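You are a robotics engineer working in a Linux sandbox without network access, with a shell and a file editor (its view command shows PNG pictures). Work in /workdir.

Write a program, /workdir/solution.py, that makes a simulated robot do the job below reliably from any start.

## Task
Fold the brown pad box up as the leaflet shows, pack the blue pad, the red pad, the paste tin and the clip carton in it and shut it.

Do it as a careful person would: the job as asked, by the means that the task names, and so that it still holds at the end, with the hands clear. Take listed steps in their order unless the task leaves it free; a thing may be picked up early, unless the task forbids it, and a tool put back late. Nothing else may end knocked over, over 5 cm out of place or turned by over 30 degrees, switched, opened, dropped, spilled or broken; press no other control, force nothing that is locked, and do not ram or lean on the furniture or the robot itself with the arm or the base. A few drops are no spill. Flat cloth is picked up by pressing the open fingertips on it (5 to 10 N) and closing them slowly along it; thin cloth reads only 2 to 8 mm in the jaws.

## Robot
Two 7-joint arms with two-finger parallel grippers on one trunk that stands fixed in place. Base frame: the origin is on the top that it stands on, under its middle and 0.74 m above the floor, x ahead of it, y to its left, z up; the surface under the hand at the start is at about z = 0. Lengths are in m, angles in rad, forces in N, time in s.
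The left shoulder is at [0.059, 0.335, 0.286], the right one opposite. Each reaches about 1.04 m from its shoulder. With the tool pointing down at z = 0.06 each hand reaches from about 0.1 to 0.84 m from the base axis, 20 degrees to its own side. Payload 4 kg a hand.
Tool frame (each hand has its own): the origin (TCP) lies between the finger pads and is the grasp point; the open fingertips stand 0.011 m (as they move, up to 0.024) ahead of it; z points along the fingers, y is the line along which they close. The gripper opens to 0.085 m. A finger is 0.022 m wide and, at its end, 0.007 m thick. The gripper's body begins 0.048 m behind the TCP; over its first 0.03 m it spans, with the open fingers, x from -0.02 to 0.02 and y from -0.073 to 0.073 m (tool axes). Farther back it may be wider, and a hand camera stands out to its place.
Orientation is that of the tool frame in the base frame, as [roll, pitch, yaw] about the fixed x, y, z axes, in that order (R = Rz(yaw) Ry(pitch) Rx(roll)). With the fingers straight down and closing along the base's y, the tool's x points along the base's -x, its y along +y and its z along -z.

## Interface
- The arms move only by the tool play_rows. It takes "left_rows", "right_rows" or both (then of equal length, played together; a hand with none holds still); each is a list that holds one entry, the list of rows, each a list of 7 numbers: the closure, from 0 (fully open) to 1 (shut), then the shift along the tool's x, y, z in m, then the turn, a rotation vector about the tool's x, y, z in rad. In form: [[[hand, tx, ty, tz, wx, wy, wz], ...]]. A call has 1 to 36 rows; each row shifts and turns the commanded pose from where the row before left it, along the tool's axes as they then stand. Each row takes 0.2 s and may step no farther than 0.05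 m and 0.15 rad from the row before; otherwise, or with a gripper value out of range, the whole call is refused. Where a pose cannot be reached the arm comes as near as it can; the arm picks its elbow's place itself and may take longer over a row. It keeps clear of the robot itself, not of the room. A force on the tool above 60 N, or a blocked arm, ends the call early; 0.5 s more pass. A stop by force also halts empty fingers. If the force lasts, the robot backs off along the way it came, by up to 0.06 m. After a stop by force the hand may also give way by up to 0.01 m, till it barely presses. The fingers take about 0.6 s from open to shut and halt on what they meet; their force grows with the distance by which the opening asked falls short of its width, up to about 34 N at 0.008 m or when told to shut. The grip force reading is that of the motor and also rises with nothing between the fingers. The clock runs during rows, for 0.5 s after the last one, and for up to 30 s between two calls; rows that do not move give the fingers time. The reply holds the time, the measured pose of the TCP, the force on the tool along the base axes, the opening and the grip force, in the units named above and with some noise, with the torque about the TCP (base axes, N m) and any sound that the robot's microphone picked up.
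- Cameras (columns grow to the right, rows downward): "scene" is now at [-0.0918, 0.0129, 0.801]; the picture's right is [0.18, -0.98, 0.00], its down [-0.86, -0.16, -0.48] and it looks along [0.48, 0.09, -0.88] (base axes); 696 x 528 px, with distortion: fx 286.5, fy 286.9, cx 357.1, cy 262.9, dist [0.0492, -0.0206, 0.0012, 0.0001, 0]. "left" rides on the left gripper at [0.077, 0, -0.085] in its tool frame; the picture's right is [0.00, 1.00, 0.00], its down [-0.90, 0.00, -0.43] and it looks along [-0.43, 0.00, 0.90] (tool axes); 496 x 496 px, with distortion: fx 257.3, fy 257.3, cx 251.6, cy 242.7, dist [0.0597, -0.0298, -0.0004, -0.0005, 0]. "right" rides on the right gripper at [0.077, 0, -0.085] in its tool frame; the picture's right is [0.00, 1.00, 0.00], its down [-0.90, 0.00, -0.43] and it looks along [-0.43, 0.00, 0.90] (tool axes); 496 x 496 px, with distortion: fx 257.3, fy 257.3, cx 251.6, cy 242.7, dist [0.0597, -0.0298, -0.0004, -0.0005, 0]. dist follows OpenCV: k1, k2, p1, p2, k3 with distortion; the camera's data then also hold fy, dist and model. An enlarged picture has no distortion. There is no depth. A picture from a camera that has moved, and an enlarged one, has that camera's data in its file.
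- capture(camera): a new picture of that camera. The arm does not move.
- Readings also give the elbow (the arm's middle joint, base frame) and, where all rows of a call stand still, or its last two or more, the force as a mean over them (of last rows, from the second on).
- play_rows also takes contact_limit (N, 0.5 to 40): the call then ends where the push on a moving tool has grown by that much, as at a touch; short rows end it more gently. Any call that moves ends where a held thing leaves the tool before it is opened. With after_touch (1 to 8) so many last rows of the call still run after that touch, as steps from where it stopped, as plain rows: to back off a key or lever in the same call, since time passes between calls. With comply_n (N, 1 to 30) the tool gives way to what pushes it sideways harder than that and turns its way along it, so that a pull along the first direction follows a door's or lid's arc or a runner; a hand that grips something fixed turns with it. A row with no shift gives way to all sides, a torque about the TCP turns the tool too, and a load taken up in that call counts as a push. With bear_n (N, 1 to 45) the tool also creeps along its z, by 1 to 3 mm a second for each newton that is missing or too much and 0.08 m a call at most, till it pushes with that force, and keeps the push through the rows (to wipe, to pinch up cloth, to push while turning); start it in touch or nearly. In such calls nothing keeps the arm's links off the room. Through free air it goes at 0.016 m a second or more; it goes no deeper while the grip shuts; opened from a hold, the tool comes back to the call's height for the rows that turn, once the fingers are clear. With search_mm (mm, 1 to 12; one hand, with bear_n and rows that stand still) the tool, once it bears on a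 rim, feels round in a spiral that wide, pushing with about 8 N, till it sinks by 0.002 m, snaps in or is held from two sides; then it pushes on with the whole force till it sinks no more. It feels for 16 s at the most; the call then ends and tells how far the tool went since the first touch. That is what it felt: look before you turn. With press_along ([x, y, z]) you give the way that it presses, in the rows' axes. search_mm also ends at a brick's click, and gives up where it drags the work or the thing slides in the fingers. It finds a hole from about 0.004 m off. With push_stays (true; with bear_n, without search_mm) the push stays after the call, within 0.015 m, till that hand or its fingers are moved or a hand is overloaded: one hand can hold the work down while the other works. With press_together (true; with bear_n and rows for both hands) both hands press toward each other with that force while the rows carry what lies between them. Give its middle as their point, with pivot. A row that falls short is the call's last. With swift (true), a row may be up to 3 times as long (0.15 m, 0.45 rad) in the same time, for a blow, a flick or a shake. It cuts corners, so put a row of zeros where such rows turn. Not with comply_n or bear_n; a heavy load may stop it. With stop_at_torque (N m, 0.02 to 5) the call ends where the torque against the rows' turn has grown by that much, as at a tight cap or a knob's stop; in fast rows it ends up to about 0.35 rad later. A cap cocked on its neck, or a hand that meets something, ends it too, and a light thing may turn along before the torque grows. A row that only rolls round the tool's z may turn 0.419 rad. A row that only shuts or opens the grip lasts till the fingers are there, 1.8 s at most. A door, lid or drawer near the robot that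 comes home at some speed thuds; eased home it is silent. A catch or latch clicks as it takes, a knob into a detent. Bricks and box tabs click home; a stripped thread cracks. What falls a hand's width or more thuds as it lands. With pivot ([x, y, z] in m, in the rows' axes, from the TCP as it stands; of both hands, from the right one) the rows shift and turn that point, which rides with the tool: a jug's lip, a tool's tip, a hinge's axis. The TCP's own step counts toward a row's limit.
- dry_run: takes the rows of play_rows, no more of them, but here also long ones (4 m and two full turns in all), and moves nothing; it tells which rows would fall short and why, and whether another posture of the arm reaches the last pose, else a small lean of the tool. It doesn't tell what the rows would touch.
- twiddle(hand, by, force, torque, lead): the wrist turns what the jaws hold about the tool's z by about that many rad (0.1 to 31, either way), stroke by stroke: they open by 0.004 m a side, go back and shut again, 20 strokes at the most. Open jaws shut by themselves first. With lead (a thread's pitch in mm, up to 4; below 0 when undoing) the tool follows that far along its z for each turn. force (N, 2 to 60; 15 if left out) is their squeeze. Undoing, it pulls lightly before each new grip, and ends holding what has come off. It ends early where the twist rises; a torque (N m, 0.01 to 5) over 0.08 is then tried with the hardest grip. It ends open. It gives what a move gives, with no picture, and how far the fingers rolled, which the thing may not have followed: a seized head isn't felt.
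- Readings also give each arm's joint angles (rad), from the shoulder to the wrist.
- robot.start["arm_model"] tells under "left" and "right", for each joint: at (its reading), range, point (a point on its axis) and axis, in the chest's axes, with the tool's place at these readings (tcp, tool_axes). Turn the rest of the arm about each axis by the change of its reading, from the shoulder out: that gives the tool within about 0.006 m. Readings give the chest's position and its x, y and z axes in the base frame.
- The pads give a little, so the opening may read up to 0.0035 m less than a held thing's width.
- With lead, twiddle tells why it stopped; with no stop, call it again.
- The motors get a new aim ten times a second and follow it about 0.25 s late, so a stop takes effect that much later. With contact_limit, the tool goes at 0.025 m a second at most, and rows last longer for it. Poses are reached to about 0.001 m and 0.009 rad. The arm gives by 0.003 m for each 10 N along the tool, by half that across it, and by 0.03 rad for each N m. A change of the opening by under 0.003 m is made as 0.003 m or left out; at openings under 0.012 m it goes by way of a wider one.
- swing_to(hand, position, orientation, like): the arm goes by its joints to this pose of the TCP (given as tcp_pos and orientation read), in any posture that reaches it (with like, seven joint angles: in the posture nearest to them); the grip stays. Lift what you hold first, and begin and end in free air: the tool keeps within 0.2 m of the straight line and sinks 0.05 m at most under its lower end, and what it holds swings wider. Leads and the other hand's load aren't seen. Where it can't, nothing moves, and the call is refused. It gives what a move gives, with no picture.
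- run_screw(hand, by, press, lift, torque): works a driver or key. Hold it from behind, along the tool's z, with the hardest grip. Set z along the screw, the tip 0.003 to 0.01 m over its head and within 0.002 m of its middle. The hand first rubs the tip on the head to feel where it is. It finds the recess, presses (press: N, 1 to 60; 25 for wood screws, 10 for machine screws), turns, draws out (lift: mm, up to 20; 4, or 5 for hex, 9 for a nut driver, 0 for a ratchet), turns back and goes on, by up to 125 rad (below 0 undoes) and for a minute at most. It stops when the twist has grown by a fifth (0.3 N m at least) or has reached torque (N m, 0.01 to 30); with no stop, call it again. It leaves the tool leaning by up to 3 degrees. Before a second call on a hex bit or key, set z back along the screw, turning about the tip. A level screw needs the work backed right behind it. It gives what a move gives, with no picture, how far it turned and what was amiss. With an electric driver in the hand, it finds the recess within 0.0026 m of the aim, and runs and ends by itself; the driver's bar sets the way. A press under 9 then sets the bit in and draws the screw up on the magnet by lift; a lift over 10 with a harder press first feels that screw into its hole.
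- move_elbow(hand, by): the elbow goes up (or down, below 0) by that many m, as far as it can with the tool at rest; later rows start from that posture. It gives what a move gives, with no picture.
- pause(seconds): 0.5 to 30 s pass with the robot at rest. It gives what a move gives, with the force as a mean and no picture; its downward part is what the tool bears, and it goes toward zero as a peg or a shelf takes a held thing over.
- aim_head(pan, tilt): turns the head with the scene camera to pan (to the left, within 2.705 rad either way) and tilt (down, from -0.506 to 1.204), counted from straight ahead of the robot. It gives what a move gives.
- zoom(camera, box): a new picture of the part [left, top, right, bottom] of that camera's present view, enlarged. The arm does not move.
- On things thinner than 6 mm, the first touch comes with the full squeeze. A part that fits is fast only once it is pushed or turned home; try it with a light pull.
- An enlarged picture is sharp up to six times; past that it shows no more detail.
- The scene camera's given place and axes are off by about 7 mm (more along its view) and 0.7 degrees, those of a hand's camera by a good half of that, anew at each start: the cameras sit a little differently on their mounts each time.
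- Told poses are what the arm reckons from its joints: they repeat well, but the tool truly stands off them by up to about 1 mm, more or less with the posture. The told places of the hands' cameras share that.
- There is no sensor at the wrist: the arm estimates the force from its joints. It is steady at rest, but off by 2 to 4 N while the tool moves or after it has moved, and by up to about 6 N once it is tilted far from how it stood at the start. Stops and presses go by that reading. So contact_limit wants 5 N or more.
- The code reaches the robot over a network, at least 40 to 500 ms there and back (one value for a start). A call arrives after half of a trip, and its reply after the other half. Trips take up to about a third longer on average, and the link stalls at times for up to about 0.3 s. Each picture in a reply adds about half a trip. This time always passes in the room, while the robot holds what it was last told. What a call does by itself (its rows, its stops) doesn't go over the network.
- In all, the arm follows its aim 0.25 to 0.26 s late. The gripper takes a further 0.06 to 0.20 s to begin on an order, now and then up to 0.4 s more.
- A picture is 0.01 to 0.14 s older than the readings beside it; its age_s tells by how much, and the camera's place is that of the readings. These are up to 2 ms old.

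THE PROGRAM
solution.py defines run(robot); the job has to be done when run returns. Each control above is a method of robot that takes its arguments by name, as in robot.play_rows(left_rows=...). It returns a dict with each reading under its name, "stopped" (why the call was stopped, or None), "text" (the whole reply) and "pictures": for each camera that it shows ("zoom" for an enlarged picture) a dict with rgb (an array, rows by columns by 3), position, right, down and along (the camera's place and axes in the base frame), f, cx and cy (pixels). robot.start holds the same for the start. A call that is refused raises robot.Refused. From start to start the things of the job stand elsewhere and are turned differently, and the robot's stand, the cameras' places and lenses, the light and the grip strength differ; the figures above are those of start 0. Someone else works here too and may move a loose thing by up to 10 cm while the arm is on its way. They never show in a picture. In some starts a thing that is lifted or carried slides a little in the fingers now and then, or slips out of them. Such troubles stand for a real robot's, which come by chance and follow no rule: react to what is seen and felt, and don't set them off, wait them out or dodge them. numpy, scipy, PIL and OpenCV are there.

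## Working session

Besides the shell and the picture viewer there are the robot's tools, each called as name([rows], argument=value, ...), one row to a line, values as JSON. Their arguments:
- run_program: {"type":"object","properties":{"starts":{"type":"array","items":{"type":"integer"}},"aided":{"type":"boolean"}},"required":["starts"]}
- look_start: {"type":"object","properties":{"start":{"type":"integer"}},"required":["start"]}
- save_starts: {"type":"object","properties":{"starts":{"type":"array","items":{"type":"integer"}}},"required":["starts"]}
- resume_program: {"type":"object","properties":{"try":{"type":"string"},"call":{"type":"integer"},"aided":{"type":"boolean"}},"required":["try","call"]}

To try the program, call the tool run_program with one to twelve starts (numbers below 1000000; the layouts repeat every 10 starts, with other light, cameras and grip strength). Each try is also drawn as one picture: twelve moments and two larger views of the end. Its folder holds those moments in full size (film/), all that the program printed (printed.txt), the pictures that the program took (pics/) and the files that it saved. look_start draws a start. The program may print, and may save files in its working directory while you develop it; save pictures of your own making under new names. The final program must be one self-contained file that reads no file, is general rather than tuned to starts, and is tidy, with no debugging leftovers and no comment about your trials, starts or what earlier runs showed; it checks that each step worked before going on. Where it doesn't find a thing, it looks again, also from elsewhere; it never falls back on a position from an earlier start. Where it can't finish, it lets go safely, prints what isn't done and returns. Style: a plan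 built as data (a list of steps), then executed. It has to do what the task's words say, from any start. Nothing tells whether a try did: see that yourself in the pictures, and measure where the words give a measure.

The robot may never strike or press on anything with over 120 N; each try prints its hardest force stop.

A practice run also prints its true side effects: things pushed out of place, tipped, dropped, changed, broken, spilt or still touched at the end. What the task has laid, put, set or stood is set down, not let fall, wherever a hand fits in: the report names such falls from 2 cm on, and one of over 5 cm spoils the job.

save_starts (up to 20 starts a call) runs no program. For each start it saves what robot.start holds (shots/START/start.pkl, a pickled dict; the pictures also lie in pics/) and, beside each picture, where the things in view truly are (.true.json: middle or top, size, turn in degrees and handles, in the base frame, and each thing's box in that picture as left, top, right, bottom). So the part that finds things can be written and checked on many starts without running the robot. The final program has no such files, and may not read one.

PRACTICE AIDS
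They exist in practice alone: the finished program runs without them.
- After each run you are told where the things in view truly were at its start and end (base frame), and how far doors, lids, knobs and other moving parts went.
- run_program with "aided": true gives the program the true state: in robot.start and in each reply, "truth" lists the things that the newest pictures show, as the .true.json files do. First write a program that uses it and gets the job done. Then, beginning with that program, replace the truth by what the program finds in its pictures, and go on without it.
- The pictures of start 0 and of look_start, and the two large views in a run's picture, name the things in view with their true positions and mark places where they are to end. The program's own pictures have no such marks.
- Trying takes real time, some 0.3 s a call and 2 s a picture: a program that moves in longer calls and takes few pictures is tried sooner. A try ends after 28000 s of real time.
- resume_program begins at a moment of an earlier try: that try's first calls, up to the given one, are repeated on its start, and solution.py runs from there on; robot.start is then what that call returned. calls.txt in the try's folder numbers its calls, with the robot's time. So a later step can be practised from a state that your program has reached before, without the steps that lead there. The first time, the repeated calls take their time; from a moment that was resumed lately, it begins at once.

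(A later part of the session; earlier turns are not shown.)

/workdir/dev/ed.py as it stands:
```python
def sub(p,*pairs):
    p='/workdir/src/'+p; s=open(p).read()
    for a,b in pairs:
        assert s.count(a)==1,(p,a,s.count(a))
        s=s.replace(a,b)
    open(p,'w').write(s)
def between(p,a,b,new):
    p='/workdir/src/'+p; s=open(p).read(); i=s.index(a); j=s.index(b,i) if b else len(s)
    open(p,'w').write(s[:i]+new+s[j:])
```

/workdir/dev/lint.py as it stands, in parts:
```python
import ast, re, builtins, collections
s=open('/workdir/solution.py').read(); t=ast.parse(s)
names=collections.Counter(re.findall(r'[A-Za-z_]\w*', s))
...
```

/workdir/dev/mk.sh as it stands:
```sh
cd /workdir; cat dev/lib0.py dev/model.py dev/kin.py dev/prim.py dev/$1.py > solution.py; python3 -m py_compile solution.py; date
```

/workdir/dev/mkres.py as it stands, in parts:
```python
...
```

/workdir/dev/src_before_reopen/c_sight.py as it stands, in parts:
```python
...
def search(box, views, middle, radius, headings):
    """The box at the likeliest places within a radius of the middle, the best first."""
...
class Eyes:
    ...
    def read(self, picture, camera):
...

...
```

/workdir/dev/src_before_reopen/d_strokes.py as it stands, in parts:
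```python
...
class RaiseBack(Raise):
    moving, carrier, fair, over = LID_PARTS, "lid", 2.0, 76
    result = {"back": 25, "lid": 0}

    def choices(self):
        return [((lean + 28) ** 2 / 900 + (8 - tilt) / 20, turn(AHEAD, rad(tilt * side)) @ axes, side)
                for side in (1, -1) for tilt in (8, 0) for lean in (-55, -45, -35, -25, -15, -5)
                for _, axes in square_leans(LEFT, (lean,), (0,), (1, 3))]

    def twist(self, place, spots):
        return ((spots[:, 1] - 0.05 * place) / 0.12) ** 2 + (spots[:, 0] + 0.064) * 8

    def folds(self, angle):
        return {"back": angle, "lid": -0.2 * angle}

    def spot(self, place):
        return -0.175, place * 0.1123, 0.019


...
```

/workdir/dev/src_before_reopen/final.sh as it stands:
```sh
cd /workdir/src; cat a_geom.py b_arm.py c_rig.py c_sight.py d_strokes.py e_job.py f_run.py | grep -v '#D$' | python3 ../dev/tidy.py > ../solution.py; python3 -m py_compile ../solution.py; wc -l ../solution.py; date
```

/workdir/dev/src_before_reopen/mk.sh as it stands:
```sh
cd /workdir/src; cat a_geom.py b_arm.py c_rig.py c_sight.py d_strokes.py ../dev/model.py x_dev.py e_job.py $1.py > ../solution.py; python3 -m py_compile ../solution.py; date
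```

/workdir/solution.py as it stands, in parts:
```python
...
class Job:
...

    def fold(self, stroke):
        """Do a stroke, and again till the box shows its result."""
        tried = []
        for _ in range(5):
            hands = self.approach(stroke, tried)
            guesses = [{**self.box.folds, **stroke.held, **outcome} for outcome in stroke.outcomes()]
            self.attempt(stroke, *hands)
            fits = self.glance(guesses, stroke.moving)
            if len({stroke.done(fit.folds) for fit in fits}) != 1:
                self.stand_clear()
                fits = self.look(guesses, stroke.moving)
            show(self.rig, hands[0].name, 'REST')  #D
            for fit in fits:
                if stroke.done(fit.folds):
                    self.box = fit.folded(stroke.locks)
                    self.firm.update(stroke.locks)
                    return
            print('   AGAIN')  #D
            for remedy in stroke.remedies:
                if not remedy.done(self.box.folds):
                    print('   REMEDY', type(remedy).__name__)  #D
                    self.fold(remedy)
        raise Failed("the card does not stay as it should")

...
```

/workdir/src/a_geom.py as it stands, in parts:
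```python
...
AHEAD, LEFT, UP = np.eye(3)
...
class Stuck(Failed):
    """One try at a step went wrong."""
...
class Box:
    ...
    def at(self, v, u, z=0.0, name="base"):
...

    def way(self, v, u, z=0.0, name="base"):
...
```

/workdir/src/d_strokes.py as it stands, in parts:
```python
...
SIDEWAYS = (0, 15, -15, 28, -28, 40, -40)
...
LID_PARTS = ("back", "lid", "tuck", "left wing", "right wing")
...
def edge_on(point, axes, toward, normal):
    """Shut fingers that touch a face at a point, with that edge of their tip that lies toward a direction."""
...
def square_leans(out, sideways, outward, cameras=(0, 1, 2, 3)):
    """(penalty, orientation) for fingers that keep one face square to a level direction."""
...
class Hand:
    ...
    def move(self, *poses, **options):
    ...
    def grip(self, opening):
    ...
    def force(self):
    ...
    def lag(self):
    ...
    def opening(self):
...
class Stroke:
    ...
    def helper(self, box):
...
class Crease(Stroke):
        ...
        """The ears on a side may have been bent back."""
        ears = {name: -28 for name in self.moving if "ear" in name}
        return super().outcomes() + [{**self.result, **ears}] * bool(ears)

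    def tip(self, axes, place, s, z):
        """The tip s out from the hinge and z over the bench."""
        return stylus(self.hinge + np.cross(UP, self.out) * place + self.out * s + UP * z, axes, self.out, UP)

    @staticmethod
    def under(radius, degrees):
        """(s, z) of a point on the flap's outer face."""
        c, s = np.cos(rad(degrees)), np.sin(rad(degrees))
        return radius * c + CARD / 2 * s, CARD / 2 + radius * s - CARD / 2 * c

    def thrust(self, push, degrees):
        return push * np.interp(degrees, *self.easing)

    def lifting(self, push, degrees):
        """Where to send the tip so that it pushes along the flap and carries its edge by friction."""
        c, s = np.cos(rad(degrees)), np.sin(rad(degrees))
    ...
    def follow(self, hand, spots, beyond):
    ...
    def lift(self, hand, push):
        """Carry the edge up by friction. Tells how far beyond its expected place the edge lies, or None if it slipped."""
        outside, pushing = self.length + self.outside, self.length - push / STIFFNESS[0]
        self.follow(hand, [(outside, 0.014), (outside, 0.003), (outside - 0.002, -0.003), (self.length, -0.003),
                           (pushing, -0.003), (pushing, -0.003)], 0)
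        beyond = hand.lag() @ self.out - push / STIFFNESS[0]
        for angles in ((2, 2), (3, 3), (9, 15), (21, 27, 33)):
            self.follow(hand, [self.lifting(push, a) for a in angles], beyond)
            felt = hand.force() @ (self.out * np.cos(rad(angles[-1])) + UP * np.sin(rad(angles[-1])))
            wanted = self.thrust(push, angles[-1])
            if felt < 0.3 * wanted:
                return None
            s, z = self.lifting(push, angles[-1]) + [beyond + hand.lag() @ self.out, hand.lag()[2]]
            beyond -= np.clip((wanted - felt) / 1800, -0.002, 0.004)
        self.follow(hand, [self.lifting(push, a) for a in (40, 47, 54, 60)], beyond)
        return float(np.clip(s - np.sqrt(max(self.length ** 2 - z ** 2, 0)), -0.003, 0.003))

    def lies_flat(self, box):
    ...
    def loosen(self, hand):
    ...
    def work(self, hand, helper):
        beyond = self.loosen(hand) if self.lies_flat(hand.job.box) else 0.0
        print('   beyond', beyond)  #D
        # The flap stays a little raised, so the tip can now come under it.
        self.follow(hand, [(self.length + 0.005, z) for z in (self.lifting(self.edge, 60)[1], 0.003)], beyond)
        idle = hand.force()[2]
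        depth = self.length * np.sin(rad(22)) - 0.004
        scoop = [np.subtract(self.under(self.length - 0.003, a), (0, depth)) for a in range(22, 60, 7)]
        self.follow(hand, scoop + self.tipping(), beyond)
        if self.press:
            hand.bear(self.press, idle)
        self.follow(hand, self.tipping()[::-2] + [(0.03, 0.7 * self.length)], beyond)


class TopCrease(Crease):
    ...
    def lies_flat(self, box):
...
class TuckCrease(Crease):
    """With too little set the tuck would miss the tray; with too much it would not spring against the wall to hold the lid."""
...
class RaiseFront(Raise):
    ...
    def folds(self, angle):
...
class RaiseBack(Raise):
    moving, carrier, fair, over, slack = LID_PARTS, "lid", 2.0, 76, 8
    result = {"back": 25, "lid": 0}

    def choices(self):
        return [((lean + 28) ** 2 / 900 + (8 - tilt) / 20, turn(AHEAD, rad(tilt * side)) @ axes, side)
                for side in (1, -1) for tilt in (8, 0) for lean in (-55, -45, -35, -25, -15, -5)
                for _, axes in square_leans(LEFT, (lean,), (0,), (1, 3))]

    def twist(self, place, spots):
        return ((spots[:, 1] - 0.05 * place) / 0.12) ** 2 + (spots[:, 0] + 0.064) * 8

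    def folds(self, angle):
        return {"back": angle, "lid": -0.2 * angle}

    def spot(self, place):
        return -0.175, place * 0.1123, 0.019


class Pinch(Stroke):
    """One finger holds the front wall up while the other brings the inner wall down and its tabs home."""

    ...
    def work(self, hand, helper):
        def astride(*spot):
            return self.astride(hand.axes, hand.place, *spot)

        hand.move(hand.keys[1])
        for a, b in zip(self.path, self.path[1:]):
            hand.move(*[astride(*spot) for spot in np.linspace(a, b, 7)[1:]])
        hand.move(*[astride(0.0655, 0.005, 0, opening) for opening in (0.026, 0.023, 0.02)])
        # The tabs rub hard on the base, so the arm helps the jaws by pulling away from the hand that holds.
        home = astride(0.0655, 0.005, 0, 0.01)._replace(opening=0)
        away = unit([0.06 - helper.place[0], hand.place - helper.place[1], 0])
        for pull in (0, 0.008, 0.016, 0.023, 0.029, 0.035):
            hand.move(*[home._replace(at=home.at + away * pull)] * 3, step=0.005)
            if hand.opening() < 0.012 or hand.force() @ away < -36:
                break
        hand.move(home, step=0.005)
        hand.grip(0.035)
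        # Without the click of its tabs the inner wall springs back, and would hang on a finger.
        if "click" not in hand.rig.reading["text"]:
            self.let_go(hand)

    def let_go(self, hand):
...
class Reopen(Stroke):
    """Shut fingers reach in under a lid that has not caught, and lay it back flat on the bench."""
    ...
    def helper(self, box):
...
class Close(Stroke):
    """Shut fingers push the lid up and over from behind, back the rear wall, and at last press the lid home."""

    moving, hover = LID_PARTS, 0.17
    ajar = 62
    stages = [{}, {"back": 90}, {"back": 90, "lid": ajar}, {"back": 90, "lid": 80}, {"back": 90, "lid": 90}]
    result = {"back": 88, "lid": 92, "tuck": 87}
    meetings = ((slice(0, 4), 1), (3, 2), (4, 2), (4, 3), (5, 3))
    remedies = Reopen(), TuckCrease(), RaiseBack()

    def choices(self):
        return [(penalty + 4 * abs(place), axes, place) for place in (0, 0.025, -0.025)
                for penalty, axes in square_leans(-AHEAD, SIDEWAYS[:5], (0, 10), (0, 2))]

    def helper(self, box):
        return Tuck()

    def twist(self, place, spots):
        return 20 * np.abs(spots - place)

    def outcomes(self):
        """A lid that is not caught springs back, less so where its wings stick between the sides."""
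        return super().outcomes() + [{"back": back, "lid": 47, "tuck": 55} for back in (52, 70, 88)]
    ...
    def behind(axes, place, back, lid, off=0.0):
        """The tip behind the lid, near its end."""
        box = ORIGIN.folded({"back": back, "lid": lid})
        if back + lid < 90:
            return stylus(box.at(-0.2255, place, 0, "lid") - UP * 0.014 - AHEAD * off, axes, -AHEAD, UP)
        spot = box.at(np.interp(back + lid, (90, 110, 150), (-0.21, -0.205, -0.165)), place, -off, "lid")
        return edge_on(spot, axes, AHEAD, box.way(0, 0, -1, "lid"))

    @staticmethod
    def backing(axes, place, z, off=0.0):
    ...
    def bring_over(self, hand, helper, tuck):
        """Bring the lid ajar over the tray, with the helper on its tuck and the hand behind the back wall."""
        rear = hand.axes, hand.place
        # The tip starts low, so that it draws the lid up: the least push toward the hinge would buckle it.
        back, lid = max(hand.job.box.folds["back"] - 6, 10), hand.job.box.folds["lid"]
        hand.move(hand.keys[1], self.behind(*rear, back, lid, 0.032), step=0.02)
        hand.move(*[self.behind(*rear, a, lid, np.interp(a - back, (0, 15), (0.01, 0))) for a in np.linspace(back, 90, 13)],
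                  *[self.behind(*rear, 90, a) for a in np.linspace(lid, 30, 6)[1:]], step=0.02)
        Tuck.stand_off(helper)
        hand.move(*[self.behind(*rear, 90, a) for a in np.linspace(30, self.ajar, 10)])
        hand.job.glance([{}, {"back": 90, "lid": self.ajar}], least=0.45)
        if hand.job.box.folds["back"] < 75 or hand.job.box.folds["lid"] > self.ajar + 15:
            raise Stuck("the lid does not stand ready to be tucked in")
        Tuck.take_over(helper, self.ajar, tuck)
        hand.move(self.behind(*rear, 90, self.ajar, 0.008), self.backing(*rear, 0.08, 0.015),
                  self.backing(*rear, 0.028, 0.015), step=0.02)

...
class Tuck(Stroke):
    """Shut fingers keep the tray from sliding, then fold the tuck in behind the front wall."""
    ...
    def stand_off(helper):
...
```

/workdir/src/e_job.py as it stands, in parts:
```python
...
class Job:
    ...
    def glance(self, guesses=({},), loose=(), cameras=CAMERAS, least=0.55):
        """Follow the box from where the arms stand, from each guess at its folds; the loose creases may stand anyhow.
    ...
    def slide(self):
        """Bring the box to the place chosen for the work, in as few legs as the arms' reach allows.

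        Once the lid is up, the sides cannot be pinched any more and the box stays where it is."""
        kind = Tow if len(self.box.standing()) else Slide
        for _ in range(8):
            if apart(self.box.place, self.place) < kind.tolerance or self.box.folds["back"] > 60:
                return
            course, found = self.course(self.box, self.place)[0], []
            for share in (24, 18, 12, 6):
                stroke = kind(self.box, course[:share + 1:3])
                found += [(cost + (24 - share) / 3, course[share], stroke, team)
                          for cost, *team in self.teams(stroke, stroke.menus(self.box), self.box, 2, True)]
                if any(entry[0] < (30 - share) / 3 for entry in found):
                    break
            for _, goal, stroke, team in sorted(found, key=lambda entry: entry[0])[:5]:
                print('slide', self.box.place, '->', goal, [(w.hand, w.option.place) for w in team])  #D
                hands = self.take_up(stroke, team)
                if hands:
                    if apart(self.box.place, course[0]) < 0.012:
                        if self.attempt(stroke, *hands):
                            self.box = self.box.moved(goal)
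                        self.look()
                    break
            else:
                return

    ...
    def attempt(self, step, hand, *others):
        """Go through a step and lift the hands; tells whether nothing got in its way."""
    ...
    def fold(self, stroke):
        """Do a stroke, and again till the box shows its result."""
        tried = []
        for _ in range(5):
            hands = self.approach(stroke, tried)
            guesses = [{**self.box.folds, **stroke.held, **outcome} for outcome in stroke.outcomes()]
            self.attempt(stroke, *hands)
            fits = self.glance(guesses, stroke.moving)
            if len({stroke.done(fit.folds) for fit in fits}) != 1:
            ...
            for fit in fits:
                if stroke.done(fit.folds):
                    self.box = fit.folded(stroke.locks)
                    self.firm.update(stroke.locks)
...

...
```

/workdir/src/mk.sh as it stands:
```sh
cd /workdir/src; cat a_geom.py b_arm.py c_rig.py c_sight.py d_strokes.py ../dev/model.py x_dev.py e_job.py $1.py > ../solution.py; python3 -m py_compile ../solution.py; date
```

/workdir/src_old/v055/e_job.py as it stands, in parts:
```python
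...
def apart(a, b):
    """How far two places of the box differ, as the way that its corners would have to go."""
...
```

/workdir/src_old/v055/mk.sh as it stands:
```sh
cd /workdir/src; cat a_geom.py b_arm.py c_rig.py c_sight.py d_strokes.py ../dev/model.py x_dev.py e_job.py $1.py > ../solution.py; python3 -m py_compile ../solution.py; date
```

```bash
cd /workdir; cp -r src dev/src_before_limp; cd dev; cat > /tmp/e1.py <<'EOF'
from ed import *
sub('d_strokes.py',
("""        return float(np.clip(s - np.sqrt(max(self.length ** 2 - z ** 2, 0)), -0.003, 0.003))
""","""        return s - np.sqrt(max(self.length ** 2 - z ** 2, 0))
"""),
("""        beyond = self.loosen(hand) if self.lies_flat(hand.job.box) else 0.0
        print('   beyond', beyond)  #D
        # The flap stays a little raised, so the tip can now come under it.
        self.follow(hand, [(self.length + 0.005, z) for z in (self.lifting(self.edge, 60)[1], 0.003)], beyond)
        idle = hand.force()[2]
""","""        before = helper.lag()
        beyond = self.loosen(hand) if self.lies_flat(hand.job.box) else 0.0
        # The flap stays a little raised, so the tip can now come under it; the box may have slid along with the helper.
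        self.follow(hand, [(self.length + 0.005, z) for z in (self.lifting(self.edge, 60)[1], 0.003)],
                    np.clip(beyond, -0.003, 0.003))
        slid, idle = (helper.lag() - before) @ self.out, hand.force()[2]
        print('   slid %.4f raw %.4f' % (slid, beyond), end='')  #D
        beyond = slid + np.clip(beyond - slid, -0.003, 0.003)
        print('   beyond', beyond)  #D
"""),
("""    moving, carrier, fair, over, slack = LID_PARTS, "lid", 2.0, 76, 8
""","""    moving, carrier, fair, over = LID_PARTS, "lid", 2.0, 76
"""),
("""        return -0.175, place * 0.1123, 0.019
""","""        return -0.175, place * 0.1123, 0.019

    def done(self, folds):
        return folds["back"] + folds["lid"] > 14
"""),
("""                break
        hand.move(home, step=0.005)
        hand.grip(0.035)
""","""                break
        hand.move(home, step=0.005)
        if hand.opening() > 0.013:
            raise Stuck("the inner wall did not come home")
        hand.grip(0.035)
"""),
("""    remedies = Reopen(), TuckCrease(), RaiseBack()

    def choices(self):
        return [(penalty + 4 * abs(place), axes, place) for place in (0, 0.025, -0.025)
                for penalty, axes in square_leans(-AHEAD, SIDEWAYS[:5], (0, 10), (0, 2))]
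""","""    remedies = Reopen(), TuckCrease(), RaiseBack()
    limp = False  # a lid that has been folded before gives sooner than the back wall, unless it is pushed by its hinge

    def choices(self):
        return [(penalty + 4 * abs(place), axes, place) for place in (0, 0.025, -0.025)
                for penalty, axes in square_leans(-AHEAD, SIDEWAYS[:5], (0, 10), (0,) if self.limp else (0, 2))]
"""),
("""    @staticmethod
    def behind(axes, place, back, lid, off=0.0):
        \"\"\"The tip behind the lid, near its end.\"\"\"
""","""    @staticmethod
    def behind(axes, place, back, lid, off=0.0, low=False):
        \"\"\"The tip behind the lid, near its end or low by its hinge.\"\"\"
"""),
("""        spot = box.at(np.interp(back + lid, (90, 110, 150), (-0.21, -0.205, -0.165)), place, -off, "lid")
        return edge_on(spot, axes, AHEAD, box.way(0, 0, -1, "lid"))
""","""        along = -0.125 if low else np.interp(back + lid, (90, 110, 150), (-0.21, -0.205, -0.165))
        return edge_on(box.at(along, place, -off, "lid"), axes, AHEAD, box.way(0, 0, -1, "lid"))
"""),
("""        rear = hand.axes, hand.place
        # The tip starts low,""","""        rear, low = (hand.axes, hand.place), self.limp
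        # The tip starts low,"""),
("""np.interp(a - back, (0, 15), (0.01, 0))) for a in np.linspace(back, 90, 13)],
                  *[self.behind(*rear, 90, a) for a in np.linspace(lid, 30, 6)[1:]], step=0.02)
        Tuck.stand_off(helper)
        hand.move(*[self.behind(*rear, 90, a) for a in np.linspace(30, self.ajar, 10)])
""","""np.interp(a - back, (0, 15), (0.01, 0)))
                    for a in np.linspace(back, 90 - lid * low, 13)],
                  *[self.behind(*rear, 90, a, low=low) for a in np.linspace(lid, 30, 6)[1:]], step=0.01 if low else 0.02)
        self.limp = True
        Tuck.stand_off(helper)
        hand.move(*[self.behind(*rear, 90, a, low=low) for a in np.linspace(30, self.ajar, 10)])
"""),
("""        hand.move(self.behind(*rear, 90, self.ajar, 0.008), self.backing""","""        hand.move(self.behind(*rear, 90, self.ajar, 0.008, low), self.backing"""),
)
sub('e_job.py',
("""        for _ in range(8):
            if apart(self.box.place, self.place) < kind.tolerance or""","""        for leg in range(8):
            if apart(self.box.place, self.place) < kind.tolerance + 0.002 * leg or"""),
("""            self.attempt(stroke, *hands)
            fits = self.glance(guesses, stroke.moving)
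""","""            finished = self.attempt(stroke, *hands)
            fits = self.glance(guesses, stroke.moving)
"""),
("""                if stroke.done(fit.folds):
                    self.box = fit""","""                if stroke.done(fit.folds) and (finished or not stroke.locks):
                    self.box = fit"""),
)
EOF
PYTHONPATH=. python3 /tmp/e1.py; grep -h "work168[3-9]\|work16[6-9][0-9].* w[0-9]* " ../runs/08*/printed.txt | head -0; python3 - <<'EOF'
import glob,re
# jaw opening right after the move back home, in successful pinches
for f in sorted(glob.glob('/workdir/runs/0[678]*/printed.txt')):
    t=open(f).read(); m=re.search(r'== 8.*?REST[^\n]*',t,re.S)
    if not m: continue
    w=re.findall(r'work\d+[^\n]* w(\d+) ',m[0])
    print(f.split('/')[3][-7:], w[-3:], end=' ; ')
EOF
```

```text
start33 ['20', '9', '9'] ; start34 ['22', '9', '9'] ; start43 ['17', '10', '9'] ; start45 ['25', '9', '9'] ; start52 ['25', '9', '9'] ; start57 ['14', '9', '9'] ; start34 ['21', '9', '9'] ; start44 ['17', '9', '9'] ; start46 ['14', '10', '9'] ; start48 ['21', '9', '9'] ; start52 ['25', '9', '9'] ; tart107 ['24', '9', '9'] ; tart115 ['20', '9', '9'] ; tart116 ['25', '9', '9'] ; tart124 ['25', '9', '9'] ; start49 ['18', '9', '9'] ; tart100 ['34', '34', '34'] ; tart100 ['22', '9', '9'] ; tart103 ['20', '10', '9'] ; tart109 ['18', '9', '10'] ; tart118 ['18', '9', '9'] ; tart122 ['25', '9', '9'] ; tart131 ['18', '9', '9'] ; tart139 ['23', '9', '9'] ; tart200 ['16', '9', '10'] ; tart203 ['20', '10', '10'] ; tart140 ['18', '10', '9'] ; tart141 ['22', '9', '9'] ; tart143 ['14', '10', '9'] ; tart145 ['18', '10', '9'] ; tart147 ['25', '9', '9'] ; tart148 ['22', '10', '9'] ; tart152 ['24', '9', '9'] ; tart153 ['20', '9', '9'] ; tart155 ['22', '9', '9'] ; tart156 ['23', '9', '9']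 ; tart158 ['20', '9', '9'] ; tart161 ['22', '9', '9'] ; tart162 ['24', '9', '9'] ; tart163 ['15', '10', '9'] ; tart164 ['12', '9', '9'] ; tart165 ['24', '9', '9'] ; tart166 ['22', '9', '9'] ; tart167 ['31', '28', '20'] ; tart168 ['19', '9', '9'] ; 
```

```bash
cd /workdir/dev; python3 mkres.py 070_start200 594 "SABOTAGE[:] = [0]; sys.short = 1; job.step = s = PLAN[17][1]; job.look(); job.place = job.box.place
job.fold(s); job.leave(); job.look(); MUTE.clear(); show(job.rig,'left','END')"
```

```text
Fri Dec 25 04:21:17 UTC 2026
/workdir/runs/070_start200/snap_0574_look.pkl
```

resume_program(try="069_start200", call=630, aided=true)

```text
start 200: the program ran to its end; ended at 1762 s after 421 calls; force stops 0; side effects: none; picture: runs/082_start200/film.png
truly, at the start (base frame, m): brown pad box middle [0.308, -0.007, 0.002], turned 77.0 degrees; blue pad middle [0.428, 0.268, 0.021], turned 95.0 degrees; brown pad box inside top [0.307, -0.006, 0.003], turned 77.0 degrees; red pad middle [0.351, 0.264, 0.021], turned 90.0 degrees; paste tin middle [0.272, 0.261, 0.023], turned 101.0 degrees; clip carton middle [0.197, 0.257, 0.023], turned 97.0 degrees; brown pad box front wall middle [0.392, -0.026, 0.002], turned to -0.0 degrees (shut 90.0, open 0.0); brown pad box wall top middle [0.416, -0.032, 0.002], turned to -0.0 degrees (shut 90.0, open 0.0); brown pad box inner wall middle [0.44, -0.038, 0.002], turned to -0.0 degrees (shut 90.0, open 0.0); brown pad box right front ear middle [0.426, 0.11, 0.002], turned to -0.0 degrees (shut 90.0, open 0.0); brown pad box right side middle [0.341, 0.13, 0.002], turned to 0.0 degrees (shut 90.0, open 0.0); brown pad box back wall middle [0.225, 0.013, 0.002], turned to -0.0 degrees (shut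 90.0, open 0.0); brown pad box left front ear middle [0.362, -0.164, 0.002], turned to -0.0 degrees (shut 90.0, open 0.0); brown pad box left side middle [0.276, -0.143, 0.002], turned to 0.0 degrees (shut 90.0, open 0.0); brown pad box right back ear middle [0.258, 0.15, 0.002], turned to 0.0 degrees (shut 90.0, open 0.0); brown pad box left back ear middle [0.193, -0.124, 0.002], turned to 0.0 degrees (shut 90.0, open 0.0)
truly, at the end (base frame, m): brown pad box middle [0.378, -0.153, 0.002], turned 46.0 degrees; blue pad middle [0.315, -0.163, 0.012], turned 47.0 degrees; brown pad box inside top [0.377, -0.152, 0.003], turned 46.0 degrees; red pad middle [0.389, -0.09, 0.012], turned 39.0 degrees; paste tin middle [0.431, -0.127, 0.014], turned 103.0 degrees; clip carton middle [0.371, -0.19, 0.014], turned 46.0 degrees; brown pad box lid flap middle [0.22, 0.001, 0.072], turned to 47.2 degrees (shut 90.0, open 0.0); brown pad box lid middle [0.263, -0.041, 0.033], turned to 13.3 degrees (shut 90.0, open 0.0); brown pad box left lid wing middle [0.186, -0.125, 0.048], turned to 93.1 degrees (shut 90.0, open 0.0); brown pad box right lid wing middle [0.345, 0.038, 0.048], turned to 94.0 degrees (shut 90.0, open 0.0); brown pad box back wall middle [0.317, -0.093, 0.005], turned to 10.1 degrees (shut 90.0, open 0.0); brown pad box left back ear middle [0.265, -0.176, 0.023], turned to 81.1 degrees (shut 90.0, open 0.0); brown pad box right back ear middle [0.399, -0.04, 0.023], turned to 82.7 degrees (shut 90.0, open 0.0); brown pad box left side middle [0.295, -0.239, 0.023], turned to 88.6 degrees (shut 90.0, open 0.0); brown pad box right side middle [0.461, -0.067, 0.023], turned to 88.8 degrees (shut 90.0, open 0.0); brown pad box wall top middle [0.422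, -0.196, 0.045], turned to 81.4 degrees (shut 90.0, open 0.0)
truly, parts that move: brown pad box front wall turns from 90 (shut) to 0 (open) degrees: -0 at the start, -0 to 89.4 on the way, 89.4 at the end; brown pad box wall top turns from 90 (shut) to 0 (open) degrees: -0 at the start, -0 to 81.4 on the way, 81.4 at the end; brown pad box inner wall turns from 90 (shut) to 0 (open) degrees: -0 at the start, -0 to 98.1 on the way, 97.6 at the end; brown pad box right front ear turns from 90 (shut) to 0 (open) degrees: -0 at the start, -0 to 89.5 on the way, 89.5 at the end; brown pad box right side turns from 90 (shut) to 0 (open) degrees: 0 at the start, 0 to 89.2 on the way, 88.8 at the end; brown pad box back wall turns from 90 (shut) to 0 (open) degrees: -0 at the start, -0.1 to 90.6 on the way, 10.1 at the end; brown pad box left front ear turns from 90 (shut) to 0 (open) degrees: -0 at the start, -0 to 89.6 on the way, 89.5 at the end; brown pad box left side turns from 90 (shut) to 0 (open) degrees: 0 at the start, 0 to 89.4 on the way, 88.6 at the end
fe90 lbe88 rbe88 lW94 rW93 | lag [0 1 0] F [ 0  0 -1] w0 | 0.397 -0.177 -47 #957 1658s
  tuck1825 F89 R81 I98 B71 L25 T83 lS89 rS89 lfe90 rfe90 lbe88 rbe88 lW94 rW93 | lag [-1  0  3] F [-5  3  5] w0 | 0.436 -0.223 -51 #959 1660s
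  tuck1828 F89 R81 I98 B48 L52 T78 lS89 rS89 lfe90 rfe90 lbe85 rbe85 lW94 rW93 | lag [-1 -2  7] F [-5  2 10] w0 | 0.449 -0.230 -45 #961 1663s
  tuck1829 F89 R81 I98 B49 L52 T62 lS89 rS89 lfe90 rfe90 lbe86 rbe85 lW94 rW93 | lag [1 0 1] F [0 0 3] w0 | 0.450 -0.230 -45 #962 1665s
   SEE 0.77 err [ 0.2  1.5 -0.5] moved 0.091 | [53, 40, 47, 99, 94] 284 #967
  REST    F89 R81 I98 B54 L40 T48 lS89 rS89 lfe90 rfe90 lbe86 rbe86 lW94 rW93 | lag [1 0 0] F [-1  1  0] w0 | 0.450 -0.230 -45 #967 1667s
   AGAIN
   REMEDY Reopen
slide [ 0.451 -0.229  5.487] -> [ 0.376 -0.149  5.497] [('right', (0.03, 0.119, 0.03))]
  perf1955 F89 R81 I98 B38 L27 T47 lS89 rS89 lfe90 rfe90 lbe84 rbe84 lW94 rW93 | lag [ 0  0 -1] F [0 1 1] w30 | 0.450 -0.230 -46 #978 1712s
  perf1957 F89 R81 I98 B38 L26 T47 lS89 rS89 lfe90 rfe90 lbe84 rbe84 lW94 rW93 | lag [0 0 0] F [1 0 1] w3 | 0.376 -0.154 -43 #980 1716s
   SEE 0.59 err [-0.6  0.3  0.3] moved 0.012 #985
slide [ 0.376 -0.153  5.538] -> [ 0.376 -0.149  5.497] [('left', (0, 0.119, 0.03))]
  perf1955 F89 R81 I98 B38 L26 T47 lS89 rS89 lfe90 rfe90 lbe84 rbe84 lW94 rW93 | lag [0 0 0] F [1 2 0] w30 | 0.376 -0.154 -43 #994 1731s
  perf1957 F89 R81 I98 B38 L26 T47 lS89 rS89 lfe90 rfe90 lbe84 rbe84 lW94 rW93 | lag [ 1 -1  0] F [1 0 0] w3 | 0.378 -0.154 -44 #996 1735s
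  costs ['0.7', '0.8', '0.8']
   right z[-0.5   0.   -0.87] x[ 0.  1. -0.] 0 c0.7
   SEE 0.60 err [-2.3  0.1  0.5] moved 0.003 #1008
  perf1733 F89 R81 I98 B38 L26 T47 lS89 rS89 lfe90 rfe90 lbe84 rbe84 lW94 rW93 | lag [0 0 0] F [0 0 0] w0 | 0.378 -0.153 -44 #1009 1750s
  perf1734 F89 R81 I98 B2 L8 T47 lS89 rS89 lfe90 rfe90 lbe83 rbe81 lW94 rW93 | lag [-1  0 -1] F [0 0 1] w0 | 0.378 -0.153 -44 #1011 1760s
   SEE 0.74 err [0.6 1.2 0.2] moved 0.004 | [10, 14, 45, 103, 96] 302 | [9, 15, 44, 102, 91] 314 #1015
  REST    F89 R81 I98 B10 L13 T47 lS89 rS89 lfe90 rfe90 lbe83 rbe81 lW94 rW93 | lag [ 0  0 -1] F [1 0 1] w0 | 0.378 -0.153 -44 #1015 1761s
Traceback (most recent call last):
  File "solution.py", line 2741, in run_
    job.fold(s); job.leave(); job.look(); MUTE.clear(); show(job.rig,'left','END')
    ~~~~~~~~^^^
  File "solution.py", line 2672, in fold
    raise Failed("the card does not stay as it should")
<run_path>.Failed: the card does not stay as it should
```

```bash
cd /workdir; grep -v "THING\|refused\|room\|packed" runs/082_start200/printed.txt | sed 's/F89 R81 I98 //; s/lS[0-9]* rS[0-9]* lfe[0-9]* rfe[0-9]* //' | cut -c1-150 | sed -n '1,100p'
```

```text
   SEE 0.74 err [0.7 1.9 0.1] moved 0.029 #598
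  costs ['1.2', '1.3', '1.4']
   left z[ 0.17  0.25 -0.95] x[-1.   0.  -0.2] 0 c0.6 right z[-0.5   0.   -0.87] x[-0. -1.  0.] 0 c0.7
   SEE 0.74 err [1.1 1.9 0.5] moved 0.002 #605
  sett1792 B23 T31 lbe83 rbe81 lW100 rW96 | lag [ 0  0 -1] F [2 0 0] w0 | 0.374 -0.150 -45 #606 989s
  brin1803 B23 T31 lbe83 rbe81 lW97 rW96 | lag [ 0  0 -1] F [ 0  1 -1] w0 | 0.374 -0.150 -45 #609 992s
  brin1804 B91 L28 T31 lbe83 rbe81 lW97 rW96 | lag [0 0 0] F [-1  1  2] w0 | 0.374 -0.150 -45 #610 996s
  stan1858 B91 L27 T31 lbe83 rbe90 lW97 rW96 | lag [0 0 0] F [0 0 1] w0 | 0.374 -0.150 -45 #611 998s
  brin1809 B91 L58 T31 lbe83 rbe90 lW97 rW96 | lag [1 0 2] F [-1  1  4] w0 | 0.374 -0.150 -45 #612 1000s
   SEE 0.64 err [2.3 1.3 0.4] moved 0.005 #615
  take1865 B88 L68 T40 lbe89 rbe89 lW97 rW96 | lag [ 0 -1  0] F [2 1 2] w0 | 0.374 -0.150 -45 #616 1006s
  brin1814 B88 L68 T40 lbe89 rbe89 lW97 rW96 | lag [ 0 -1  0] F [1 1 1] w0 | 0.374 -0.150 -45 #617 1009s
  tuck1819 B91 L66 T39 lbe90 rbe90 lW97 rW96 | lag [-2  0  0] F [-4  2  1] w0 | 0.376 -0.151 -45 #618 1010s
SABOTAGE 0
  tuck1825 B90 L74 T32 lbe90 rbe90 lW97 rW96 | lag [1 0 1] F [0 1 4] w0 | 0.383 -0.159 -45 #621 1014s
  tuck1828 B91 L86 T30 lbe90 rbe90 lW97 rW96 | lag [1 0 4] F [0 2 7] w0 | 0.383 -0.159 -45 #623 1017s
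  tuck1829 B90 L76 T30 lbe90 rbe90 lW97 rW96 | lag [ 0 -1  0] F [-2  2  2] w0 | 0.383 -0.159 -45 #624 1018s
   SEE 0.70 err [0.9 0.5 0.6] moved 0.012 | [78, 57, 50, 103, 97] 277 #628
  REST    B77 L62 T30 lbe88 rbe88 lW97 rW96 | lag [0 0 0] F [0 3 2] w0 | 0.383 -0.159 -45 #628 1020s
   AGAIN
   REMEDY Reopen
  costs ['0.6', '0.7', '0.7']
   right z[-0.5   0.   -0.87] x[-0. -1.  0.] 0 c0.6
   SEE 0.53 err [-9.7 -0.   0.3] moved 0.011 #635
   SEE 0.53 err [-9.   0.3  0.4] moved 0.010 #638
   SEE 0.52 err [-8.4 -1.6  2. ] moved 0.015 #643
   SEE 0.59 err [-7.  -2.4  2.8] moved 0.017 | [80, 112, -50, 90, 103, 101, 96] 151 #648
  costs ['0.6', '0.7', '0.7']
   right z[-0.5   0.   -0.87] x[-0. -1.  0.] 0 c0.6
   SEE 0.57 err [-9.6 -0.2  0.2] moved 0.012 #654
  perf1733 B51 L45 T30 lbe88 rbe88 lW97 rW96 | lag [0 0 0] F [-1  1  0] w0 | 0.383 -0.159 -45 #655 1071s
  perf1734 B2 L8 T30 lbe83 rbe81 lW97 rW96 | lag [ 0  0 -1] F [-1 -1  0] w0 | 0.383 -0.159 -45 #657 1081s
   SEE 0.72 err [-1.   1.9 -0. ] moved 0.010 | [11, 10, 33, 104, 99] 232 #661
  REST    B9 L13 T30 lbe83 rbe81 lW97 rW96 | lag [ 0  0 -1] F [-1  1 -1] w0 | 0.383 -0.159 -45 #661 1082s
   REMEDY TuckCrease
  costs ['0.8', '0.9', '0.9']
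   left z[ 0.  0. -1.] x[-1.  0.  0.] 0 c0.1 right z[-0.47  0.   -0.88] x[ 0.9  0.  -0.5] (-0.16, 0) c0.7
  sett1351 L3 T30 lbe83 rbe81 lW97 rW96 | lag [0 0 0] F [0 0 1] w0 | 0.383 -0.159 -45 #669 1105s
   SEE 0.76 err [-2.2  1.5  0. ] moved 0.002 #673
  foll1462 T30 lbe83 rbe81 lW97 rW96 | lag [0 0 0] F [1 1 2] w0 | 0.383 -0.159 -45 #674 1110s
   slid 0.0000 raw 0.0000   beyond 0.0
  foll1462 T92 lbe83 rbe81 lW97 rW96 | lag [-3  0  1] F [-5  0  4] w0 | 0.383 -0.159 -45 #675 1113s
  foll1462 T47 lbe83 rbe81 lW97 rW96 | lag [1 0 0] F [0 2 0] w0 | 0.383 -0.159 -45 #676 1115s
   SEE 0.52 err [-2.1  1.8 -0. ] moved 0.000 | [96] 39 | [96] 52 #681
   SEE 0.66 err [-0.9  1.7 -0.1] moved 0.002 | [83] 357 | [84] 354 #687
  REST    B7 L10 T47 lbe83 rbe81 lW97 rW96 | lag [0 0 0] F [1 3 2] w0 | 0.383 -0.159 -45 #687 1128s
   REMEDY RaiseBack
  costs ['1.5', '1.6', '1.6']
   right z[ 0.42 -0.13 -0.9 ] x[0.9 0.1 0.4] -1 c0.7 left z[-0.   -0.26 -0.97] x[ 1. -0.  0.] (-0.04, 0) c0.4
   swing off like by 0.15 [ 0.836  0.033 -0.162  1.936  0.084  1.297 -1.264] [ 0.986  0.031 -0.012  1.937  0.084  1.3   -1.265]
   SEE 0.61 err [-1.3  2.2  0.2] moved 0.002 #696
  sett1351 B7 L10 T47 lbe83 rbe81 lW97 rW96 | lag [ 1 -1  4] F [-1  1  9] w0 | 0.383 -0.159 -45 #697 1154s
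   SEE 0.46 err [-6.9  2.8  1.7] moved 0.010 #702
  work1597 B2 L4 T47 lbe83 rbe81 lW97 rW96 | lag [ 0 -1  0] F [-1  0  0] w46 | 0.384 -0.160 -45 #703 1160s
  work1598 B2 L4 T47 lbe83 rbe81 lW97 rW98 | lag [ 0 -1  1] F [-2 -3  0] w3 | 0.385 -0.160 -45 #704 1162s
  work1599 B66 L4 T47 lbe87 rbe87 lW97 rW99 | lag [-2 -2  0] F [-5 -3 -1] w3 | 0.385 -0.161 -46 #705 1166s
  work1600 B38 L8 T47 lbe84 rbe84 lW97 rW99 | lag [ 0 -1 -1] F [ 2 -3 -6] w3 | 0.386 -0.161 -46 #706 1167s
   SEE 0.70 err [-1.4  0.7  0.3] moved 0.005 | [27, 0, 45, 103, 99] 268 | [27, 0, 47, 103, 97] 273 #712
  REST    B17 L12 T47 lbe83 rbe81 lW97 rW96 | lag [ 0 -1  0] F [ 0 -1 -1] w41 | 0.386 -0.162 -45 #712 1171s
  costs ['1.8', '1.9', '2.0']
   left z[ 0.17  0.25 -0.95] x[-1.   0.  -0.2] -0.025 c0.8 right z[-0.5   0.22 -0.84] x[0.  1.  0.3] -0.025 c1.0
  sett1792 B17 L12 T47 lbe83 rbe81 lW97 rW96 | lag [1 0 0] F [ 2  1 -2] w0 | 0.386 -0.161 -45 #727 1211s
  brin1803 B17 L12 T47 lbe83 rbe81 lW97 rW96 | lag [-1  0  0] F [0 3 0] w0 | 0.385 -0.161 -45 #730 1214s
  brin1804 B67 L64 T47 lbe83 rbe95 lW97 rW94 | lag [-1  0  4] F [-7  2 12] w0 | 0.385 -0.161 -45 #732 1224s
  stan1858 B68 L64 T47 lbe83 rbe96 lW97 rW94 | lag [0 0 0] F [0 0 0] w0 | 0.386 -0.161 -45 #733 1225s
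  brin1809 B70 L64 T47 lbe83 rbe99 lW97 rW94 | lag [0 0 9] F [-6  1 18] w0 | 0.390 -0.164 -43 #734 1227s
   SEE 0.52 err [ 2.2  2.6 -0.9] moved 0.013 #737
  take1865 B73 L64 T47 lbe83 rbe99 lW97 rW94 | lag [0 0 0] F [0 0 0] w0 | 0.390 -0.165 -43 #738 1233s
  brin1814 B61 L42 T47 lbe87 rbe87 lW97 rW94 | lag [ 0  0 -1] F [0 3 0] w0 | 0.395 -0.167 -43 #739 1235s
  tuck1819 B64 L38 T47 lbe87 rbe87 lW97 rW94 | lag [-1  0  0] F [-3  1  2] w0 | 0.408 -0.172 -38 #740 1237s
  tuck1822 B64 L38 T47 lbe87 rbe87 lW97 rW94 | lag [ 0  0 -1] F [ 1 -1  0] w0 | 0.408 -0.172 -38 #741 1238s
  tuck1822 B65 L37 T47 lbe87 rbe87 lW97 rW94 | lag [0 0 0] F [ 0  0 -1] w0 | 0.408 -0.172 -38 #742 1239s
  tuck1822 B65 L37 T47 lbe87 rbe87 lW97 rW94 | lag [0 0 0] F [ 0  0 -1] w0 | 0.408 -0.172 -38 #743 1240s
  tuck1822 B65 L37 T47 lbe87 rbe87 lW97 rW94 | lag [0 0 0] F [ 1  1 -1] w0 | 0.409 -0.172 -38 #744 1241s
  tuck1822 B65 L37 T47 lbe87 rbe87 lW97 rW94 | lag [ 0  0 -1] F [0 0 0] w0 | 0.409 -0.172 -38 #745 1242s
  tuck1822 B65 L37 T47 lbe87 rbe87 lW97 rW94 | lag [0 1 0] F [0 0 0] w0 | 0.409 -0.172 -38 #746 1243s
  tuck1825 B60 L36 T47 lbe87 rbe87 lW97 rW94 | lag [0 1 0] F [0 2 0] w0 | 0.457 -0.216 -40 #748 1246s
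  tuck1828 B61 L39 T47 lbe87 rbe87 lW97 rW94 | lag [0 0 2] F [-3  3  5] w0 | 0.457 -0.217 -40 #750 1249s
  tuck1829 B60 L37 T47 lbe87 rbe87 lW97 rW94 | lag [ 0  0 -1] F [-2  1  0] w0 | 0.457 -0.217 -40 #751 1250s
   SEE 0.78 err [0.2 2.1 0.2] moved 0.098 | [57, 39, 62, 103, 97] 282 #756
  REST    B57 L37 T47 lbe87 rbe86 lW97 rW94 | lag [-1  1 -1] F [1 2 0] w0 | 0.457 -0.217 -40 #756 1253s
   AGAIN
   REMEDY Reopen
slide [ 0.459 -0.215  5.589] -> [ 0.376 -0.149  5.497] [('right', (0.03, 0.119, 0.03))]
   SEE 0.56 err [ 0.2  2.7 -0.6] moved 0.003 #768
  perf1955 B27 L24 T47 lbe83 rbe81 lW96 rW94 | lag [0 0 1] F [-2 -1  0] w30 | 0.457 -0.217 -40 #769 1299s
  perf1957 B27 L24 T47 lbe83 rbe81 lW96 rW94 | lag [0 0 0] F [ 0 -1 -1] w3 | 0.376 -0.150 -45 #771 1303s
   SEE 0.53 err [-0.6  1.4  0.3] moved 0.002 #776
   SEE 0.57 err [-1.  -0.4  0.5] moved 0.004 #781
  costs ['0.7', '0.7', '0.8']
   right z[-0.5   0.   -0.87] x[-0. -1.  0.] 0 c0.7
   SEE 0.56 err [-0.3  0.3  0.5] moved 0.001 #787
  perf1733 B27 L24 T47 lbe83 rbe81 lW96 rW94 | lag [0 0 0] F [1 0 1] w0 | 0.376 -0.150 -45 #788 1321s
  perf1734 B3 L8 T47 lbe83 rbe81 lW96 rW94 | lag [ 0  0 -1] F [-1 -1  0] w0 | 0.376 -0.150 -45 #790 1331s
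   SEE 0.75 err [-1.   1.7  0.1] moved 0.003 | [13, 10, 53, 103, 99] 232 | [13, 9, 49, 103, 94] 246 #794
  REST    B10 L13 T47 lbe83 rbe81 lW96 rW94 | lag [ 0  0 -1] F [0 0 1] w0 | 0.376 -0.150 -45 #794 1332s
  costs ['1.8', '1.8', '1.8']
   left z[ 0.17  0.25 -0.95] x[-1.   0.  -0.2] 0 c0.8 right z[-0.5   0.22 -0.84] x[-0.  -1.  -0.3] 0 c0.9
   swing off like by 0.17 [ 1.035  0.012 -0.38   2.182 -1.25   0.058 -0.934] [ 0.87   0.018 -0.548  2.179 -1.237  0.053 -0.95 ]
  sett1792 B10 L13 T47 lbe83 rbe81 lW96 rW94 | lag [0 0 0] F [1 0 0] w0 | 0.376 -0.149 -44 #803 1356s
```

```bash
cd /workdir/dev; cat > /tmp/e2.py <<'EOF'
from ed import *
sub('d_strokes.py',
("""    limp = False  # a lid that has been folded before gives sooner than the back wall, unless it is pushed by its hinge
""","""    limp = False  # whether the lid has been folded before, so that it gives sooner than the back wall
"""),
("""        along = -0.125 if low else np.interp(back + lid, (90, 110, 150), (-0.21, -0.205, -0.165))
""","""        along = np.interp(back + lid, (90, 110, 150), (-0.11, -0.11, -0.15) if low else (-0.21, -0.205, -0.165))
"""),
("""np.interp(a - back, (0, 15), (0.01, 0)))
                    for a in np.linspace(back, 90 - lid * low, 13)],
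                  *[self.behind(*rear, 90, a, low=low) for a in np.linspace(lid, 30, 6)[1:]], step=0.01 if low else 0.02)
        self.limp = True
""","""np.interp(a - back, (0, 15), (0.01, 0))) for a in np.linspace(back, 90, 13)],
                  *[self.behind(*rear, 90, a) for a in np.linspace(lid, 20 if low else 30, 6)[1:]], step=0.02)
        if low:
            # The wall itself is pushed upright, and the tip goes on upward from there.
            hand.move(*[self.backing(*rear, z, off) for z, off in ((0.15, 0.1), (0.022, 0.1), (0.022, 0.06))], step=0.025)  #D
            hand.move(*[self.backing(*rear, z, off) for z, off in ((0.022, 0.03), (0.028, -0.002))], step=0.01)  #D
            hand.move(self.backing(*rear, 0.05), step=0.01)  #D
        self.limp = True
"""),
)
EOF
PYTHONPATH=. python3 /tmp/e2.py; python3 mkres.py 070_start200 594 "SABOTAGE[:] = [0]; sys.short = 1; job.step = s = PLAN[17][1]; job.look(); job.place = job.box.place; Job.fold.__defaults__ = (2,)
job.fold(s); job.leave(); job.look(); MUTE.clear(); show(job.rig,'left','END')" >/dev/null; cd ..; sed -i 's/^    def fold(self, stroke):/    def fold(self, stroke, tries=5):/' solution.py; python3 - <<'EOF'
s=open('/workdir/solution.py').read()
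s=s.replace("""        tried = []
        for _ in range(5):
            hands = self.approach""","""        tried = []
        for _ in range(tries):
            hands = self.approach""")
open('/workdir/solution.py','w').write(s)
EOF
grep -n "range(tries)" solution.py; cat runs/082_start200/calls.txt | sed -n '630,634p;755,765p' | cut -c1-150
```

```text
2657:        for _ in range(tries):
630 974.4 s zoom
631 974.8 s capture
632 975.1 s capture
633 975.4 s capture
634 975.7 s zoom
755 1200.0 s swing_to
756 1202.9 s swing_to
757 1205.9 s swing_to
758 1207.1 s play_rows
759 1207.3 s dry_run
760 1207.4 s capture
761 1207.7 s capture
762 1208.0 s zoom
763 1210.7 s play_rows
764 1210.8 s zoom
765 1211.1 s capture
```

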